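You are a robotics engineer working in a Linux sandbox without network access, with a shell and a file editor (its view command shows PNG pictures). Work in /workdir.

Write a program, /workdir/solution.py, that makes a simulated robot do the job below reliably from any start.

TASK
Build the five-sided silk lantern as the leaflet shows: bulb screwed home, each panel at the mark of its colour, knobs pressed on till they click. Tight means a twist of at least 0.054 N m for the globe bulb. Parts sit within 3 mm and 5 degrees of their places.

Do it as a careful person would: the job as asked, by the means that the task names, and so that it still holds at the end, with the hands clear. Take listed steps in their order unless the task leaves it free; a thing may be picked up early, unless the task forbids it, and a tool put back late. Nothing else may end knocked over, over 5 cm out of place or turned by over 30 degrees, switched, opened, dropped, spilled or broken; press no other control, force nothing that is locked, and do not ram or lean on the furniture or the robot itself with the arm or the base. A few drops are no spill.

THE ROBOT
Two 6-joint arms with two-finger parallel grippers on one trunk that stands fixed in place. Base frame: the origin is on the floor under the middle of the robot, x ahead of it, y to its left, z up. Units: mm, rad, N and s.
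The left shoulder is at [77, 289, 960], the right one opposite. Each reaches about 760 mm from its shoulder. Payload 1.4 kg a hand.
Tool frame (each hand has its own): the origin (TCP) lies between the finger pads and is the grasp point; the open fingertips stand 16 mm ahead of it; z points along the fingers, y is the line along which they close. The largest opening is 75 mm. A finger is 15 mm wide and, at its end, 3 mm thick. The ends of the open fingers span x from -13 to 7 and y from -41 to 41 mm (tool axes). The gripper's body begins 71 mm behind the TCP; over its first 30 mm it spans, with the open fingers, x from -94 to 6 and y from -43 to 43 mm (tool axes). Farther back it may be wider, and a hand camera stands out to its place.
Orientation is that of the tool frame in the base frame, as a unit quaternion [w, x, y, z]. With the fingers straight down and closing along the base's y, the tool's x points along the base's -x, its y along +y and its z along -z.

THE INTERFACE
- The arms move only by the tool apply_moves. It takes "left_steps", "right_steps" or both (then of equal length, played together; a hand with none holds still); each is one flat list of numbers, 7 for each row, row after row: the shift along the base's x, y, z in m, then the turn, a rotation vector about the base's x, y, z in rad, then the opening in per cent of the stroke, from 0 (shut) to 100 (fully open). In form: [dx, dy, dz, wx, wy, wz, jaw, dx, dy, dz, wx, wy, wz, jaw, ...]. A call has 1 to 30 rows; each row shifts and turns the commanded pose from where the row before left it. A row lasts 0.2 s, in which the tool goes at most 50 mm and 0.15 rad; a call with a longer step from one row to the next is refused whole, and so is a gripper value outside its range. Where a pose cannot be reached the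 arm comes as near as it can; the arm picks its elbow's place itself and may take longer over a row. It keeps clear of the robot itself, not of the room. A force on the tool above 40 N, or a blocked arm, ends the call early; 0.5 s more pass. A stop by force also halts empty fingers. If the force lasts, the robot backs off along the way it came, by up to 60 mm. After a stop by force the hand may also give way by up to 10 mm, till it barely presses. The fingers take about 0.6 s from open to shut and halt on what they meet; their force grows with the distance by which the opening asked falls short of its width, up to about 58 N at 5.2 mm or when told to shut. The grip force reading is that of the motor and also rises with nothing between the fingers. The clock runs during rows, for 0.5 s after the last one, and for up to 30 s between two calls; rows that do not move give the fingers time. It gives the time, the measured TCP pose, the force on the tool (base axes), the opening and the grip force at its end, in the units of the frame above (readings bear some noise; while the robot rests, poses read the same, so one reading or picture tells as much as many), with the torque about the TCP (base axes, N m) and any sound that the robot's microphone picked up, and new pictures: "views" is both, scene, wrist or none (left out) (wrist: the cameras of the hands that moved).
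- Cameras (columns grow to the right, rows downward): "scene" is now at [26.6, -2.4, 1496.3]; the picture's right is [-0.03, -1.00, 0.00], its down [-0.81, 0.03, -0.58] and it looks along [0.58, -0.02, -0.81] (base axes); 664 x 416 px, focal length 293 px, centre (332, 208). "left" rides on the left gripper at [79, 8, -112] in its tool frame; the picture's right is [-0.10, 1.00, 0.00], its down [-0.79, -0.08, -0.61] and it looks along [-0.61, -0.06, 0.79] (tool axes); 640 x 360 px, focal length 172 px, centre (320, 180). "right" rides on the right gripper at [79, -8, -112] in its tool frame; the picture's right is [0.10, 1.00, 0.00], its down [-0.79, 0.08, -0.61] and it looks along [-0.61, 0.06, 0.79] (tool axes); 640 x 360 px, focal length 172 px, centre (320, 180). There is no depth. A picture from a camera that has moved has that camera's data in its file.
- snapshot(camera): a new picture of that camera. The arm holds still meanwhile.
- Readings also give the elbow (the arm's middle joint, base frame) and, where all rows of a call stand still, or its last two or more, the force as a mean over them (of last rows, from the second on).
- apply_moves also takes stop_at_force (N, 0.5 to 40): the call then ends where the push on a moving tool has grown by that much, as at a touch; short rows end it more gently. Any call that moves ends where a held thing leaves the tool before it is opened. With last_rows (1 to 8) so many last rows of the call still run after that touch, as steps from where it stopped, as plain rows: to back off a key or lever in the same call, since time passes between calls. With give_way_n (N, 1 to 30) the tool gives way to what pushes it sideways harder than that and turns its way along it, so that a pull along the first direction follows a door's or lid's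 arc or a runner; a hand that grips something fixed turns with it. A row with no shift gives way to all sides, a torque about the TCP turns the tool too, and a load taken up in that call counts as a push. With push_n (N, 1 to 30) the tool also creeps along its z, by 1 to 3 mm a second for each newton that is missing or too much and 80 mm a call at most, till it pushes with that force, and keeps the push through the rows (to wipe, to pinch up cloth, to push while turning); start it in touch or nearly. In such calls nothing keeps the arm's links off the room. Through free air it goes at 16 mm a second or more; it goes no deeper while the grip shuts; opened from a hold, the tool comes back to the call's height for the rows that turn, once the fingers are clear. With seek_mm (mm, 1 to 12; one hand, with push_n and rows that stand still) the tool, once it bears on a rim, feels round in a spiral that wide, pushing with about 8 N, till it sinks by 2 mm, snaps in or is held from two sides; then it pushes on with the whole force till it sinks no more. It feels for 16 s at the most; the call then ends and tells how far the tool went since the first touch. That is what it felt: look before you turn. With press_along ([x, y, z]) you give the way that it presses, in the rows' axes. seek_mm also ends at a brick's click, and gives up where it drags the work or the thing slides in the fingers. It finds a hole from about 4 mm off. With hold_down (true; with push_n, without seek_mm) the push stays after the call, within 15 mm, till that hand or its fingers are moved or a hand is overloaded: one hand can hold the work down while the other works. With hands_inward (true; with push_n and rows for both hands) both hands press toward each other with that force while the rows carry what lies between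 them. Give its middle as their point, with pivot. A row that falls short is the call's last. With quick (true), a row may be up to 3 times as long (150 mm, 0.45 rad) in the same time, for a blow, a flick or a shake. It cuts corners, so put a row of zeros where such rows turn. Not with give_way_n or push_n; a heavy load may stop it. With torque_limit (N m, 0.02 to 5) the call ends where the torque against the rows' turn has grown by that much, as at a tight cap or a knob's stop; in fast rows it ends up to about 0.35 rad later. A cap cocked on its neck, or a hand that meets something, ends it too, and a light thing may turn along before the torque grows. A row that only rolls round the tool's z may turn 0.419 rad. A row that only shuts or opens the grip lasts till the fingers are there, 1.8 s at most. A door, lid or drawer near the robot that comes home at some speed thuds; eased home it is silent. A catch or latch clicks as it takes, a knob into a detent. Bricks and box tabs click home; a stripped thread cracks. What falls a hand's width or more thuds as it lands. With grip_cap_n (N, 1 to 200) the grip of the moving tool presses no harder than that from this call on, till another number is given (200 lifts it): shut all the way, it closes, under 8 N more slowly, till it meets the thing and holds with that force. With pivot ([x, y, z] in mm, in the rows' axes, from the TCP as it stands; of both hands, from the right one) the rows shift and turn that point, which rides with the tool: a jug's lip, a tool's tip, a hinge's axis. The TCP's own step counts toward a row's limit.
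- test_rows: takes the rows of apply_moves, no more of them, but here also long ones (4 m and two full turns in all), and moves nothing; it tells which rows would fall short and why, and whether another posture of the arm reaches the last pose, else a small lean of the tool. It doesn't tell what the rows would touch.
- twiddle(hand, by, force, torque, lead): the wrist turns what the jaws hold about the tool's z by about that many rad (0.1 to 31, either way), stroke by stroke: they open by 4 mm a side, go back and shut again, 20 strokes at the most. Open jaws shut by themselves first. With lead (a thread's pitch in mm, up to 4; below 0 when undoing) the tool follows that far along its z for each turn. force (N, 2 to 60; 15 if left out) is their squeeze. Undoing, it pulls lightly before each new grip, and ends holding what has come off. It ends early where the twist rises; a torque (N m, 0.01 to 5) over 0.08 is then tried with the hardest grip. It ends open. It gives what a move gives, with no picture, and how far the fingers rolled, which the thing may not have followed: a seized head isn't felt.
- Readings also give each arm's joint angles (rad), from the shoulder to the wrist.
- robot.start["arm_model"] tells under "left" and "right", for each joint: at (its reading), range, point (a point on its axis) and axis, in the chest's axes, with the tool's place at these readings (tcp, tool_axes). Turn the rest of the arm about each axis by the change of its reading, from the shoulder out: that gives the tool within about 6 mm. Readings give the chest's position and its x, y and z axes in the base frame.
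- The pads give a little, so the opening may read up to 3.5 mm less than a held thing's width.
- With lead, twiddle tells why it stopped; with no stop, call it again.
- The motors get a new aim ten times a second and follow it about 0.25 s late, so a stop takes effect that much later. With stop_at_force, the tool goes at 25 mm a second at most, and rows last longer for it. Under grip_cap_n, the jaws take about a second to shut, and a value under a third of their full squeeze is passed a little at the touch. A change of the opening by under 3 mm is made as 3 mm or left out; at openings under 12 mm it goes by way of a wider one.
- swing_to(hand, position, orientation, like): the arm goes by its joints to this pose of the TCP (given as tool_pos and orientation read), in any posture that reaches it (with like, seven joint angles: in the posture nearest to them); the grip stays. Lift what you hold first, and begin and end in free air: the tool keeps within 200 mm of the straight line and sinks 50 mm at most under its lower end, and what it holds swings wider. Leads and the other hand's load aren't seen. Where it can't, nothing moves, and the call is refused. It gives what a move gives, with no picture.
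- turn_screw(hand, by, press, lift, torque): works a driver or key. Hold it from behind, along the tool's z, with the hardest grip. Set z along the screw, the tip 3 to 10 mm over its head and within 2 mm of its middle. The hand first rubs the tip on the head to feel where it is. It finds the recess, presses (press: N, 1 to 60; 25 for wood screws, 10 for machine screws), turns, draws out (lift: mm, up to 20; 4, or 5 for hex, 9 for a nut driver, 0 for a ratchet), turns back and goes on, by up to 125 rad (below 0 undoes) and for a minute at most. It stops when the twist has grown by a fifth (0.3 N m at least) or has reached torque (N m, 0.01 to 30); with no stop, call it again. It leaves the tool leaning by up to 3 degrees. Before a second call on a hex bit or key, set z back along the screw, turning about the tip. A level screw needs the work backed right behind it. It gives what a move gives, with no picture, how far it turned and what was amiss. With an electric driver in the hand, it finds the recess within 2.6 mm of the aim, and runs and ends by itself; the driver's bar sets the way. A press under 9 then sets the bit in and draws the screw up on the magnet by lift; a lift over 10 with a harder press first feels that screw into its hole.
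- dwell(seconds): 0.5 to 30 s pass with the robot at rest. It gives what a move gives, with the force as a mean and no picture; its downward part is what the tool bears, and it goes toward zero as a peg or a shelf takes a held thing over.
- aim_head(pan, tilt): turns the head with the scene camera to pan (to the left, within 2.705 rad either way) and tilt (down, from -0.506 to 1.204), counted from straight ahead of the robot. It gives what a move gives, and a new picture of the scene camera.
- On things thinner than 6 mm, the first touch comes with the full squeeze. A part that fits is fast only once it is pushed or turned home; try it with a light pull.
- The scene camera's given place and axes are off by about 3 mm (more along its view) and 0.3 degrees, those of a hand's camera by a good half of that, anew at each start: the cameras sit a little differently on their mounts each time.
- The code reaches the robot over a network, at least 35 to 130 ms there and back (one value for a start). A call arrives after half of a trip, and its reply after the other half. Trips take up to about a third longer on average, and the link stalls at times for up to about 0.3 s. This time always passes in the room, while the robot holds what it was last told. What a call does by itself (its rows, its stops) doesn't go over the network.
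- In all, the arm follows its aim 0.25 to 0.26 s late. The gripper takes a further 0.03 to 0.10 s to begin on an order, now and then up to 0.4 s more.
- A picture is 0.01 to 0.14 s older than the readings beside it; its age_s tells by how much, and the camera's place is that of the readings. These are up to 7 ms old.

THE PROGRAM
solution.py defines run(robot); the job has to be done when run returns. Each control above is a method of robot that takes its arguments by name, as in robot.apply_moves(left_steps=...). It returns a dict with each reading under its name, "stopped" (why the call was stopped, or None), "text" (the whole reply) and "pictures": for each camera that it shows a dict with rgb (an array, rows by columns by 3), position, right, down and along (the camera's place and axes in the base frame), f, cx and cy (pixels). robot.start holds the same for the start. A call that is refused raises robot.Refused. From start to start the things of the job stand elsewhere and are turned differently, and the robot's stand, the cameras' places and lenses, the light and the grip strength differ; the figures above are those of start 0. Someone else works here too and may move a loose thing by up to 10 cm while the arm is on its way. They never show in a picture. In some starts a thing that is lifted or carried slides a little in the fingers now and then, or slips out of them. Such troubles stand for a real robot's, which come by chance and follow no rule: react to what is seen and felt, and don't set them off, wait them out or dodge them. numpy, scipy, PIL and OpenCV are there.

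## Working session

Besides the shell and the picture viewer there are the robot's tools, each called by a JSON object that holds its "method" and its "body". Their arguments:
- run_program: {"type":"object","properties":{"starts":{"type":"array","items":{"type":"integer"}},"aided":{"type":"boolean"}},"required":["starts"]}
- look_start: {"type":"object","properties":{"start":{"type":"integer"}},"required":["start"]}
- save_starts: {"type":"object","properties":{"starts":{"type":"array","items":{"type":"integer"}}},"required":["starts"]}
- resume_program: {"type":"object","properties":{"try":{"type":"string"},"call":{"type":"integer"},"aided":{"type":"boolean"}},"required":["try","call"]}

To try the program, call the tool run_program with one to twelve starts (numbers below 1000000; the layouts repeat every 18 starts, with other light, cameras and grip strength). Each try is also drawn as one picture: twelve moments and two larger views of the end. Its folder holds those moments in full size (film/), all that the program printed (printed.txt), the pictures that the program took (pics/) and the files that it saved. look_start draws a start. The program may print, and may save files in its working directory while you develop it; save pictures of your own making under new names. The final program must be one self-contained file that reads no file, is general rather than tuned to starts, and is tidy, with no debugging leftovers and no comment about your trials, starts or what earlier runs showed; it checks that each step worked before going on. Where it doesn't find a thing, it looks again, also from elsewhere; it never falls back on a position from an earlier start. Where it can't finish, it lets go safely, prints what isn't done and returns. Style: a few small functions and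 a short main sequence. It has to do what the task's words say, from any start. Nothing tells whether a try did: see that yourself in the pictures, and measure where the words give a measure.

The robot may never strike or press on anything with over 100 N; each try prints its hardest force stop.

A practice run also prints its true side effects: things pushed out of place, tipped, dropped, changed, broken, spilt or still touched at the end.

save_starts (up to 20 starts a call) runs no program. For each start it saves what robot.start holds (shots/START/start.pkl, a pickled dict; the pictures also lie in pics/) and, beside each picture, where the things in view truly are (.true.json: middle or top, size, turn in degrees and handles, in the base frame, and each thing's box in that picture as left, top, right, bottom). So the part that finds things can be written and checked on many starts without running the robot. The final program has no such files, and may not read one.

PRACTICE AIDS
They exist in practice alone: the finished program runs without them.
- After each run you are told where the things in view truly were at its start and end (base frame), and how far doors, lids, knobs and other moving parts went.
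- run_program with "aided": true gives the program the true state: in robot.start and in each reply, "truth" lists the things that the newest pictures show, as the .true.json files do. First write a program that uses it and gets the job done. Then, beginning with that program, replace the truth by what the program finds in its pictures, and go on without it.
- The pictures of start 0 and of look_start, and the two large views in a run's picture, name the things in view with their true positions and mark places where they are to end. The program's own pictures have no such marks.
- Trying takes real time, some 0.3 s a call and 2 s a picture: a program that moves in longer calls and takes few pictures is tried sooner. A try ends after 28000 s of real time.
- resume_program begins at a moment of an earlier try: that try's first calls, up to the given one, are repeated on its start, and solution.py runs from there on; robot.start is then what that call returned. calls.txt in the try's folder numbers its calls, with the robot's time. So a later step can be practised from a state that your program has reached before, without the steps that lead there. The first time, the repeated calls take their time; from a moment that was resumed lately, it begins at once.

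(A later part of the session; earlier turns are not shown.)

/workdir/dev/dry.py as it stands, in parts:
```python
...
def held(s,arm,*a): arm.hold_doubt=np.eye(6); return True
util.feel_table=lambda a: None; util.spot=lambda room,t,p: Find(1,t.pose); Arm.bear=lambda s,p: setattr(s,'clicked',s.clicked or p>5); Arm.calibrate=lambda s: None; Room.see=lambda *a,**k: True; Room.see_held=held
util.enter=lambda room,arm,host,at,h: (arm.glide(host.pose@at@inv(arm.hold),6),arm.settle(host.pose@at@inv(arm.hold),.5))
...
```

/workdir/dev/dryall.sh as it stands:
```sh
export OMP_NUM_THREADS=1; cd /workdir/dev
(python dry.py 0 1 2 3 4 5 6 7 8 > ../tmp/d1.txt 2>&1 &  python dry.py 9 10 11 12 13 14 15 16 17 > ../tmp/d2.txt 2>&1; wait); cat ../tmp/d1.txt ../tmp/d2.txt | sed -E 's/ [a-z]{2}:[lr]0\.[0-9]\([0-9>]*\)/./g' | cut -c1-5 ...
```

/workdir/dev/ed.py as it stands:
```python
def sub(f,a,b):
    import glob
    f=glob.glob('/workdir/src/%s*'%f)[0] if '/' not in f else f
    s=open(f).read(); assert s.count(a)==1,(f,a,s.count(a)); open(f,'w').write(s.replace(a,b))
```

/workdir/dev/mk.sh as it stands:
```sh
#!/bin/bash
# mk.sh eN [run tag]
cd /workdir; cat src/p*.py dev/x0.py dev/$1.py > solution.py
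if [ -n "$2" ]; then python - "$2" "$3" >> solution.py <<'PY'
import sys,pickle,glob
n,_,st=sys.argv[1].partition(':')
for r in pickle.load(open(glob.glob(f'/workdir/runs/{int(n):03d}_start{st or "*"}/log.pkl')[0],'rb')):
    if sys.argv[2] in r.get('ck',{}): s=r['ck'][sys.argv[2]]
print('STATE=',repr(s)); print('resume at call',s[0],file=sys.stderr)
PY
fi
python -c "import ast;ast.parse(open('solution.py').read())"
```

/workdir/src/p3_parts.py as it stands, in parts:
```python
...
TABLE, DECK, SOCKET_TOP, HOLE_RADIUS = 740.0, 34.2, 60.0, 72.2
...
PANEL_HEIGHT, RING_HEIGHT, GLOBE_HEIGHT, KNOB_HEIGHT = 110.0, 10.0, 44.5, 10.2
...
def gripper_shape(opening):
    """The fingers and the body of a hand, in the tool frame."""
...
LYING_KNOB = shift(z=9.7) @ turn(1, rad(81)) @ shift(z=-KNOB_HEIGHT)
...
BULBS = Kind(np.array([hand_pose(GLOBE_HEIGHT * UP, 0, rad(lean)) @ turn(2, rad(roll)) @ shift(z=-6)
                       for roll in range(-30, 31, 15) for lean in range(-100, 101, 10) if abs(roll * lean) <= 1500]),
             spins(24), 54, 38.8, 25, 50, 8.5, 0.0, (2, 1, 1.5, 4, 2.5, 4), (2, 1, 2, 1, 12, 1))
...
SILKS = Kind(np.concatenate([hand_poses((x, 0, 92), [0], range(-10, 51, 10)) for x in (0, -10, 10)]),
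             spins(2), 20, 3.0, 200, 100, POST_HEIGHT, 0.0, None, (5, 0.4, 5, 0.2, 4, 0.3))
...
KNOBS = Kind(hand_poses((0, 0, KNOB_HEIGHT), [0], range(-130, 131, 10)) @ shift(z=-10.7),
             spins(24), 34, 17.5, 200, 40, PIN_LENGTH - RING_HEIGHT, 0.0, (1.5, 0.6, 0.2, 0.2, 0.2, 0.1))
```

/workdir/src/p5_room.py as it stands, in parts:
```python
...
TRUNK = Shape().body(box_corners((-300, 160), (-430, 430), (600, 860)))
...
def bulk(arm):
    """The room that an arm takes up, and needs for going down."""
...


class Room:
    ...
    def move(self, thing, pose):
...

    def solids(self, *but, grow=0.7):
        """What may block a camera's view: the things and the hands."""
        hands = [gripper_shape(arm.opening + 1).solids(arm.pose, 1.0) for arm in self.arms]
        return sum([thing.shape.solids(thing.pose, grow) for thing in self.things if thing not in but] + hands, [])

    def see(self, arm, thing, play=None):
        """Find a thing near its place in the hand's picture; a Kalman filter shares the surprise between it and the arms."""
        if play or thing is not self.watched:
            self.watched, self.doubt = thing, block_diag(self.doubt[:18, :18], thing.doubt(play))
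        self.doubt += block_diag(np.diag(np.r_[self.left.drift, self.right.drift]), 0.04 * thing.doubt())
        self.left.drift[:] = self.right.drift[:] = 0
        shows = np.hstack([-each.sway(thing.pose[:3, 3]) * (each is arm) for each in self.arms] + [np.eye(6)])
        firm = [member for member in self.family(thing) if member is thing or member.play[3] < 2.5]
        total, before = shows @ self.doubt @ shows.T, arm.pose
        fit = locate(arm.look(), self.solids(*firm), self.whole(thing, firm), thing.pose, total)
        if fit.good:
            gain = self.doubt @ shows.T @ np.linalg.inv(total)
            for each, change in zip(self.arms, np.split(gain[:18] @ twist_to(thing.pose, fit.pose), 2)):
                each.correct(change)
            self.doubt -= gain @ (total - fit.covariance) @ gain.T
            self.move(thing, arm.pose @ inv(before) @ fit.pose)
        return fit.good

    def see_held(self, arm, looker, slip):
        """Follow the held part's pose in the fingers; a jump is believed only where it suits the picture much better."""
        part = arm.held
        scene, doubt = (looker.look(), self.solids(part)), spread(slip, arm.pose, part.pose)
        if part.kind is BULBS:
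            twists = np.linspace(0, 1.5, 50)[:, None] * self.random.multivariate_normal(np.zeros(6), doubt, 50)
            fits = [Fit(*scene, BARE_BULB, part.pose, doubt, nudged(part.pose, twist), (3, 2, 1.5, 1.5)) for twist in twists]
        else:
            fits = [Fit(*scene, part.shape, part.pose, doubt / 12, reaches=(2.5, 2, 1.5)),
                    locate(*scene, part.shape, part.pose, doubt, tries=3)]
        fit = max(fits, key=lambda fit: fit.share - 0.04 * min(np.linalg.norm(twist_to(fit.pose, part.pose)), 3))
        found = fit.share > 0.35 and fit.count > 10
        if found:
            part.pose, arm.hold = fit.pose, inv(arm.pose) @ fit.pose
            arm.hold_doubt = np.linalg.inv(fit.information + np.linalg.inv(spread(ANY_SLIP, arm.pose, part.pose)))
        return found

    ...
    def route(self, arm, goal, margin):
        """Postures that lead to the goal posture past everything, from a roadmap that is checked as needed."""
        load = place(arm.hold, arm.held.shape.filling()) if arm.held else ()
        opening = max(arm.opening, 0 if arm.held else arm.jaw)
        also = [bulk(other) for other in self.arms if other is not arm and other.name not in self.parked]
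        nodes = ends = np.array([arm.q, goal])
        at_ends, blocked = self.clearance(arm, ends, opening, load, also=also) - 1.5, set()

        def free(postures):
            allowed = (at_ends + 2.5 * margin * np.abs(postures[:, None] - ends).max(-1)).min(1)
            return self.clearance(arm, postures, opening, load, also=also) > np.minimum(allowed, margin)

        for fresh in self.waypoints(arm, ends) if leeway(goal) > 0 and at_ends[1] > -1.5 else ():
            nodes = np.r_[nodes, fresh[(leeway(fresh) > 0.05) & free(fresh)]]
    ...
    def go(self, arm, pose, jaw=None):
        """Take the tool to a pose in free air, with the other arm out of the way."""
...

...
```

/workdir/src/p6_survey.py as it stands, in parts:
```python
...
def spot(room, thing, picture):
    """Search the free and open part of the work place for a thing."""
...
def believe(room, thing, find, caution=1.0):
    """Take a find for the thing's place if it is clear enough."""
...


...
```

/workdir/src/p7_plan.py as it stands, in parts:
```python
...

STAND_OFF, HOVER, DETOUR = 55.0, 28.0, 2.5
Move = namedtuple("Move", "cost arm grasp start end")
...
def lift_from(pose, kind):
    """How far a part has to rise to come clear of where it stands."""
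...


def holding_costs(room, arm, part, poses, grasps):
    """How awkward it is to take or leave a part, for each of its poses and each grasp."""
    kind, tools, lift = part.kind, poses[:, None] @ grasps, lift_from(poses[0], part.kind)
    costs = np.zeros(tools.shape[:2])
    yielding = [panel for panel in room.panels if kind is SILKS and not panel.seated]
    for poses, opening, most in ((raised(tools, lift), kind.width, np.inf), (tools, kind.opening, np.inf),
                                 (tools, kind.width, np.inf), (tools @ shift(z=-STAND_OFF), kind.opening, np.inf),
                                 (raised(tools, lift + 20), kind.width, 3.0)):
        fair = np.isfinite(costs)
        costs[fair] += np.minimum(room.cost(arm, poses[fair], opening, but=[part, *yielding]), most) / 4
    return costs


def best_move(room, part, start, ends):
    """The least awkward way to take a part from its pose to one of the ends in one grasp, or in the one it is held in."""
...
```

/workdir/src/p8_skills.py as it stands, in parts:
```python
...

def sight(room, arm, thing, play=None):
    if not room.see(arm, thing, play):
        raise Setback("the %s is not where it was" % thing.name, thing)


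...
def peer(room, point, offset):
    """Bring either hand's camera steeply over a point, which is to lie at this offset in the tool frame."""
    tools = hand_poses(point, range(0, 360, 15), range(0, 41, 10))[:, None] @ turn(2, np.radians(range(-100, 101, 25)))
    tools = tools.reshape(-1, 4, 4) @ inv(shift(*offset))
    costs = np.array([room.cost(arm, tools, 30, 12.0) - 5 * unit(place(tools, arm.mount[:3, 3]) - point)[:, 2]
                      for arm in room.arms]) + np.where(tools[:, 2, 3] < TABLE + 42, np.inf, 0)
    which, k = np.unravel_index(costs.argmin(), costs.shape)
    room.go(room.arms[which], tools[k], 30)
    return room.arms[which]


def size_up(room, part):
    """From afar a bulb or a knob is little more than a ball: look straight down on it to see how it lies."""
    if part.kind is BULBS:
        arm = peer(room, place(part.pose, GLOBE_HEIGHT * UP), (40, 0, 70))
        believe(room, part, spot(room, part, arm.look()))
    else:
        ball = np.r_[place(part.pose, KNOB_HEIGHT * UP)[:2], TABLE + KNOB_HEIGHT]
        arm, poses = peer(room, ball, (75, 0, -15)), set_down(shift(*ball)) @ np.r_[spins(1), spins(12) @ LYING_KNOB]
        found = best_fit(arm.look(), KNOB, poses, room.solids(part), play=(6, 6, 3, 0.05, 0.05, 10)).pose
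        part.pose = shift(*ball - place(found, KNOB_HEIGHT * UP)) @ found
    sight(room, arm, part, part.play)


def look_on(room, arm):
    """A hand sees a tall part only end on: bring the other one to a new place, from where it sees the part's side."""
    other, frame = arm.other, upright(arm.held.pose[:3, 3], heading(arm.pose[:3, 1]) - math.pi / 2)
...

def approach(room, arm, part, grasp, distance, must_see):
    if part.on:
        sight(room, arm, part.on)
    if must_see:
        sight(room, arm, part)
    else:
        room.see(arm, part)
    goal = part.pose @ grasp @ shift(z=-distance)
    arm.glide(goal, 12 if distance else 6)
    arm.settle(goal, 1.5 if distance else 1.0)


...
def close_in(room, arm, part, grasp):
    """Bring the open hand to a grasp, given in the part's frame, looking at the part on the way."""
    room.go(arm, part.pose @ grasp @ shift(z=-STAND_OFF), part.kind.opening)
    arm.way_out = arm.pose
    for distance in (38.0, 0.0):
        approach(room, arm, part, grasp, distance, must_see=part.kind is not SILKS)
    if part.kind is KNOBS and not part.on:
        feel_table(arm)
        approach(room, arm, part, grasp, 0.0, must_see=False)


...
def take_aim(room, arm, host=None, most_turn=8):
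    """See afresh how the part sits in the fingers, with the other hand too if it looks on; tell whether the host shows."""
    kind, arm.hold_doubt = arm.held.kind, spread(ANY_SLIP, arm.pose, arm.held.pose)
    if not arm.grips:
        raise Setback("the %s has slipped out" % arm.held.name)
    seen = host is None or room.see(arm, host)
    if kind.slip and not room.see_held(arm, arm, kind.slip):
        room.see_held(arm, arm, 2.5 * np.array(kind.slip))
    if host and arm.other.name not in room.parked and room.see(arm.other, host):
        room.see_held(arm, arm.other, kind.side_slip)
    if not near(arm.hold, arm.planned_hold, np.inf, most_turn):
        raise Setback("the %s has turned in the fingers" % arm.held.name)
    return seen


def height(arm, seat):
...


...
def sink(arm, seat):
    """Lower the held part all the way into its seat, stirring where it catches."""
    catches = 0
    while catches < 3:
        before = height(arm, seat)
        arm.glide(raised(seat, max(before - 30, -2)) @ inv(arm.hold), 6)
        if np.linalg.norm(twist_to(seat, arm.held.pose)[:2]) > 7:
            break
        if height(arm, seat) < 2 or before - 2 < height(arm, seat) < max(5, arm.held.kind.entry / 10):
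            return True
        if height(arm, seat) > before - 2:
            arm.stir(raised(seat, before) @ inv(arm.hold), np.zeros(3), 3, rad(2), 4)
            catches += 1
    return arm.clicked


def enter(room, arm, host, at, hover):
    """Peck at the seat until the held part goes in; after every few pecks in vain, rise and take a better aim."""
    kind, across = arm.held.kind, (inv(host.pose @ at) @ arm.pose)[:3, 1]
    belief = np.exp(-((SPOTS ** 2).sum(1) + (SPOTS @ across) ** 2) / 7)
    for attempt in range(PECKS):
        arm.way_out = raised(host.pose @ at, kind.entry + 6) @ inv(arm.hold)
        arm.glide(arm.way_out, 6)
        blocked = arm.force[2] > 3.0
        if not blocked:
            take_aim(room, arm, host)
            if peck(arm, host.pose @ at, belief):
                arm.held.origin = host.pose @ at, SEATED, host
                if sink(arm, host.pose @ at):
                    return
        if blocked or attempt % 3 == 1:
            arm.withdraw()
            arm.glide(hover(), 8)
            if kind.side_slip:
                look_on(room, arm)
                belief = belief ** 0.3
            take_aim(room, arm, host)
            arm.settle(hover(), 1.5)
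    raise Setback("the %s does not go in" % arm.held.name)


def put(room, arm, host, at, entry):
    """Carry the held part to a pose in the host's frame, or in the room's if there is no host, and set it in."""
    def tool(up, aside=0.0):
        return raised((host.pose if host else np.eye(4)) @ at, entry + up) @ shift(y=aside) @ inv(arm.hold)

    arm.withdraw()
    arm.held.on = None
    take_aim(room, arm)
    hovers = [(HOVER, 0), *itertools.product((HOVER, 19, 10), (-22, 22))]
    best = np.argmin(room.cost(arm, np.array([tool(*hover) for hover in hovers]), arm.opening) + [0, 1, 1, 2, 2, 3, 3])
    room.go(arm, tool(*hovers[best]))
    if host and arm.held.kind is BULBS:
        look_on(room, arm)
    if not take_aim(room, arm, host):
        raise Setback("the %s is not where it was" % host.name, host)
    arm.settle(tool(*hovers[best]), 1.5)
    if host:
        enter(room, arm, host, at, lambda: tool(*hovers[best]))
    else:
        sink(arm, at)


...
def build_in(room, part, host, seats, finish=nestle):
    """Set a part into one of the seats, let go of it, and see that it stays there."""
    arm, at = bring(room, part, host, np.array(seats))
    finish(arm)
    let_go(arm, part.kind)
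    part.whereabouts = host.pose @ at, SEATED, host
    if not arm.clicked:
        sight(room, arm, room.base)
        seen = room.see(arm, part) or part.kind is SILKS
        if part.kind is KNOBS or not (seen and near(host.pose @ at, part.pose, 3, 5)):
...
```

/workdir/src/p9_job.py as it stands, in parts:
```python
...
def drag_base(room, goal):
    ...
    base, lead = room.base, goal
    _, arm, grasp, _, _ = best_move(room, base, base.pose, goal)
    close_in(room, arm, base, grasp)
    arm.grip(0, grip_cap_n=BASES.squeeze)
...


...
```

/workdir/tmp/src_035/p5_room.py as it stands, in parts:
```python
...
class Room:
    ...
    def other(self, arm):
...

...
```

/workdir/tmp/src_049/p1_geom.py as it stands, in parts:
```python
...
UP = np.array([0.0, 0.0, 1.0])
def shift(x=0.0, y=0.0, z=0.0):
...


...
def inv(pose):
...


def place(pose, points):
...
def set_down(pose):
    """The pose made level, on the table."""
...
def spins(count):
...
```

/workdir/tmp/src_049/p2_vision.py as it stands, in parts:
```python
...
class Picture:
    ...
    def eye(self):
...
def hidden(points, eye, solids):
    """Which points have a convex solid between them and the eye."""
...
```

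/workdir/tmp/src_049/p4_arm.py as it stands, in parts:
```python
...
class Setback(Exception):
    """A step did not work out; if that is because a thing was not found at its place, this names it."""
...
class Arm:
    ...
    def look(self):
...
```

View /workdir/tmp/a.png

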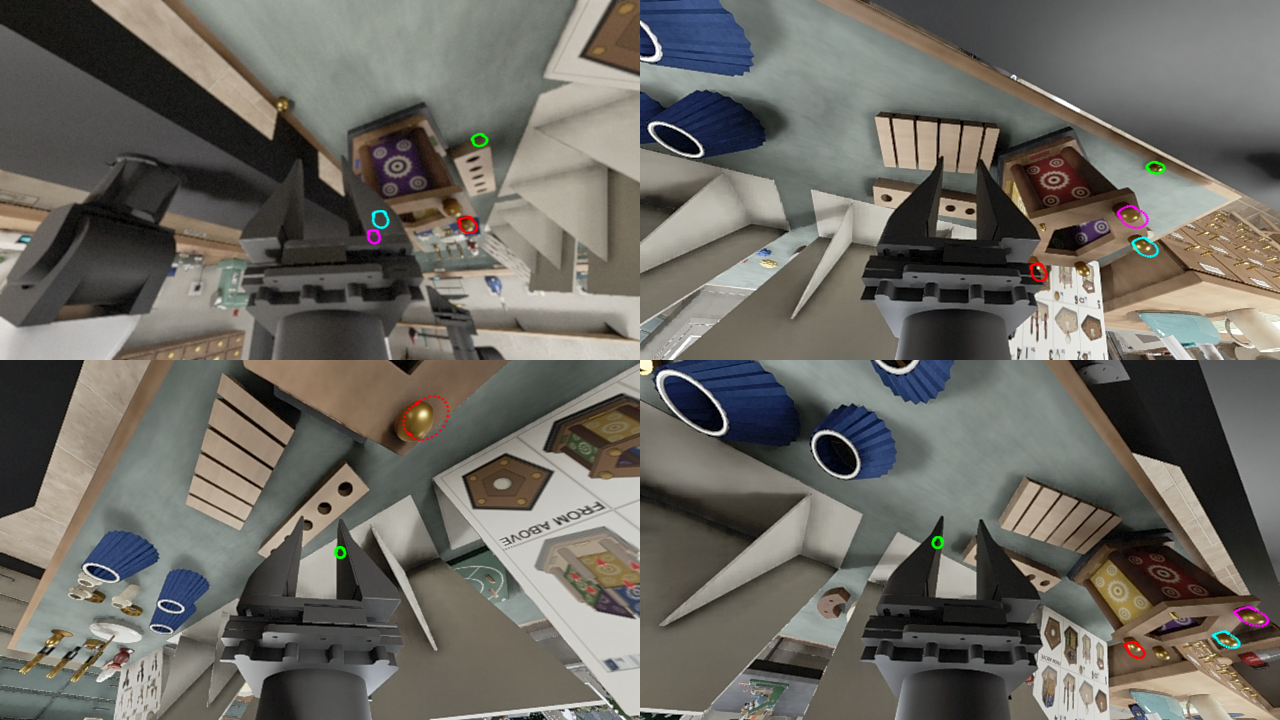

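```bash
cd /workdir; rm -rf tmp/src_052; cp -r src tmp/src_052; cd dev; cat > t.py <<'E'
from ed import sub
sub('p5','''hands = [gripper_shape(arm.opening + 1).solids(arm.pose, 1.0) for arm in self.arms]''','''hands = [gripper_shape(arm.opening + 1).solids(arm.pose, grow + 0.3) for arm in self.arms]''')
sub('p5','''            self.move(thing, arm.pose @ inv(before) @ fit.pose)
        return fit.good''','''            self.move(thing, arm.pose @ inv(before) @ fit.pose)
        return fit''')
sub('p5','''        also = [bulk(other) for other in self.arms if other is not arm and other.name not in self.parked]
        nodes = ends = np.array([arm.q, goal])''','''        also = [bulk(arm.other)]
        nodes = ends = np.array([arm.q, goal])''')
sub('p8','''def sight(room, arm, thing, play=None):
    if not room.see(arm, thing, play):
        raise''','''def sight(room, arm, thing, play=None, trace=1.0):
    """Find a thing at its place, or at least this share of its edges."""
    fit = room.see(arm, thing, play)
    if not fit.good and fit.share < trace:
        raise''')
sub('p8','''    """Bring either hand's camera steeply over a point, which is to lie at this offset in the tool frame."""''','''    """Bring either hand's camera, if one can get there, steeply over a point at this offset in the tool frame."""''')
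sub('p8','''    room.go(room.arms[which], tools[k], 30)
    return room.arms[which]
''','''    if costs[which, k] < np.inf:
        room.go(room.arms[which], tools[k], 30)
        return room.arms[which]
''')
sub('p8','''    if part.kind is BULBS:
        arm = peer(room, place(part.pose, GLOBE_HEIGHT * UP), (40, 0, 70))
        believe(room, part, spot(room, part, arm.look()))
    else:
        ball = np.r_[place(part.pose, KNOB_HEIGHT * UP)[:2], TABLE + KNOB_HEIGHT]
        arm, poses = peer(room, ball, (75, 0, -15)), set_down(shift(*ball)) @ np.r_[spins(1), spins(12) @ LYING_KNOB]
''','''    ball = np.r_[place(part.pose, KNOB_HEIGHT * UP)[:2], TABLE + KNOB_HEIGHT]
    arm = peer(room, ball, (75, 0, -15)) if part.kind is KNOBS else peer(room, place(part.pose, GLOBE_HEIGHT * UP), (40, 0, 70))
    if arm is None:
        return
    if part.kind is BULBS:
        believe(room, part, spot(room, part, arm.look()))
    else:
        poses = set_down(shift(*ball)) @ np.r_[spins(1), spins(12) @ LYING_KNOB]
''')
sub('p8','''def approach(room, arm, part, grasp, distance, must_see):
    if part.on:
        sight(room, arm, part.on)
    if must_see:
        sight(room, arm, part)
    else:
        room.see(arm, part)
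''','''def approach(room, arm, part, grasp, distance, must_see):
    if part.on:
        sight(room, arm, part.on)
    sight(room, arm, part, trace=1.0 if must_see else 0.0)
''')
sub('p8','''    for distance in (38.0, 0.0):
        approach(room, arm, part, grasp, distance, must_see=part.kind is not SILKS)
''','''    approach(room, arm, part, grasp, CLOSE, must_see=part.kind is not SILKS)
    approach(room, arm, part, grasp, 0.0, must_see=part.kind is not SILKS and part.kind is not KNOBS)
''')
sub('p8','''with the other hand too if it looks on; tell whether the host shows."""''','''and where its host is, with the other hand too if it looks on."""''')
sub('p8','''    seen = host is None or room.see(arm, host)
''','''    if host:
        sight(room, arm, host, trace=0.25)
''')
sub('p8','''room.parked and room.see(arm.other, host):''','''room.parked and room.see(arm.other, host).good:''')
sub('p8','''        raise Setback("the %s has turned in the fingers" % arm.held.name)
    return seen
''','''        raise Setback("the %s has turned in the fingers" % arm.held.name)
''')
sub('p8','''    if not take_aim(room, arm, host):
        raise Setback("the %s is not where it was" % host.name, host)
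''','''    take_aim(room, arm, host)
''')
sub('p8','''@ inv(arm.hold), 6)
        if np.linalg.norm(twist_to''','''@ inv(arm.hold), 6 if before > 28 else 3)
        if np.linalg.norm(twist_to''')
sub('p8','''    finish(arm)
    let_go''','''    finish(arm)
    if height(arm, host.pose @ at) < -7 and not arm.clicked:
        raise Setback("nothing bears the %s" % part.name, host)
    let_go''')
sub('p8','''seen = room.see(arm, part) or part.kind is SILKS''','''seen = room.see(arm, part).good or part.kind is SILKS''')
sub('p7','''STAND_OFF, HOVER, DETOUR = 55.0, 28.0, 2.5''','''STAND_OFF, CLOSE, HOVER, DETOUR = 55.0, 38.0, 28.0, 2.5''')
sub('p7','''    """How awkward it is to take or leave a part, for each of its poses and each grasp."""
    kind, tools, lift = part.kind, poses[:, None] @ grasps, lift_from(poses[0], part.kind)
    costs = np.zeros(tools.shape[:2])
''','''    """How awkward it is to take or leave a part, for each of its poses and each grasp; the trunk should not hide it."""
    kind, tools, lift = part.kind, poses[:, None] @ grasps, lift_from(poses[0], part.kind)
    eyes = place(tools @ shift(z=-CLOSE), arm.mount[:3, 3])
    costs = 3.0 * hidden(eyes.reshape(-1, 3), poses[0, :3, 3], TRUNK.solids(np.eye(4))).reshape(tools.shape[:2])
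''')
sub('p9','''    _, arm, grasp, _, _ = best_move(room, base, base.pose, goal)
''','''    cost, arm, grasp, _, _ = best_move(room, base, base.pose, goal)
    if cost == np.inf:
        return
''')
E
python t.py; grep -n "def hidden" -A16 ../src/p*.py; grep -n "def place" -A8 ../src/p1*.py; sed -i 's/Room.see=lambda \*a,\*\*k: True/Room.see=lambda *a,**k: namedtuple("F","good share")(True,1)/' dry.py; cat smoke.py
```

```text
../src/p2_vision.py:96:def hidden(points, eye, solids):
../src/p2_vision.py-97-    """Which points have a convex solid between them and the eye."""
../src/p2_vision.py-98-    mask = np.zeros(len(points), bool)
../src/p2_vision.py-99-    for planes in solids:
../src/p2_vision.py-100-        start = points @ planes[:, :3].T + planes[:, 3]
../src/p2_vision.py-101-        rate = (eye - points) @ planes[:, :3].T
../src/p2_vision.py-102-        cross = -start / np.where(np.abs(rate) < 1e-9, 1e-9, rate)
../src/p2_vision.py-103-        enter = np.where(rate <= -1e-9, cross, 0).max(1)
../src/p2_vision.py-104-        mask |= np.maximum(enter, 0) < np.where(rate > -1e-9, cross, 1).min(1)
../src/p2_vision.py-105-    return mask
../src/p2_vision.py-106-
../src/p2_vision.py-107-
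../src/p2_vision.py-108-class Shape:
../src/p2_vision.py-109-    """The edges that a thing shows, each with its material on the left, and the convex bodies that it is made of.
../src/p2_vision.py-110-
../src/p2_vision.py-111-    A plain thing is of one material throughout, so that only its silhouette shows."""
../src/p2_vision.py-112-
41:def place(pose, points):
42-    return np.asarray(points) @ np.swapaxes(pose[..., :3, :3], -1, -2) + (
43-        pose[..., None, :3, 3] if np.ndim(points) > 1 else pose[..., :3, 3])
44-
45-
46-def nudged(pose, twist):
47-    """The pose shifted by twist[:3] and turned about its own origin by twist[3:], in outer axes."""
48-    out = pose.copy()
49-    out[:3, :3] = Rotation.from_rotvec(twist[3:]).as_matrix() @ pose[:3, :3]
# replays the replies of an old run (same start) through solution.py until they run out of step
import pickle,sys,cv2,os,runpy
L=pickle.load(open('/workdir/runs/040_start2/log.pkl','rb'))
for r in L:
    for p in r['pictures'].values():
        if p['rgb'].ndim<3: p['rgb']=cv2.imdecode(p['rgb'],1)
class Done(BaseException): pass
class R:
    Refused=KeyError; start=L[0]; k=0
    def __getattr__(s,name):
        def f(**kw):
            for j in range(R.k+1,len(L)):
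                if L[j]['call']==name:
                    R.k=j
                    if j>int(sys.argv[1]): raise Done
                    return L[j]
        return f
os.chdir('/workdir/tmp'); g=runpy.run_path('/workdir/solution.py')
try: g['run'](R())
except Done: print('smoke ok',R.k)
```

```bash
cd /workdir; bash dev/dryall.sh; cd dev; ./mk.sh e20; python smoke.py 30
```

```text
0. screw:r0/80 po:r1.1(30>30)..... ye:r1.0(30>30) bl:r1.0(40>40)...... kn:l1.6(40>40). kn:r1.0(20>20) calls 261 22s
1.. screw:r0/80............ kn:l1.3(20>20)... calls 253 22s
2. screw:r0/80............... kn:r1.3(10>10) calls 246 24s
3. screw:r0/80.... [3,2s]....... kn:l1.3(20>20).. kn:r1.2(20>20). calls 247 25s
4... screw:r0/80...... ye:r1.3(20>20) bl:r1.6(50>50)........ kn:r1.0(20>20) [3,2s] calls 278 55s
5.. screw:r0/80................ calls 256 52s
6. screw:r0/80............. kn:r1.2(20>20). kn:r1.2(20>20) calls 245 25s
7. screw:r0/80 po:r1.1(0>0)............ kn:l1.2(30>30).. calls 251 26s
8... screw:r0/80................ calls 267 41s
9. screw:r0/80.............. kn:l1.2(30>30).. calls 261 25s
10. screw:r0/80................ calls 251 26s
11.. screw:r0/80 po:r2.3(0>0)............... calls 262 25s
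12. screw:r0/80...... pu:r1.4(30>30)..... kn:l1.2(20>20). kn:l1.2(20>20) kn:l1.3(20>20) [3,4s] calls 244 31s
13. screw:r0/80..... [3,2s]...... kn:l1.3(20>20). kn:r1.2(20>20).. calls 244 23s
14. screw:r0/80................ calls 249 22s
15 bu:l1.2(11>60) screw:r0/80.............. kn:r1.4(20>20) kn:r1.2(20>20) calls 246 27s
16. screw:r0/80 po:r1.9(0>0)..... bl:r1.0(40>40)...... kn:l1.2(30>30).. calls 250 26s
17.. screw:r10/80...... ye:l1.6(50>50)........ kn:l1.2(30>30) kn:r1.2(30>30) calls 275 51s
smoke ok 34
```

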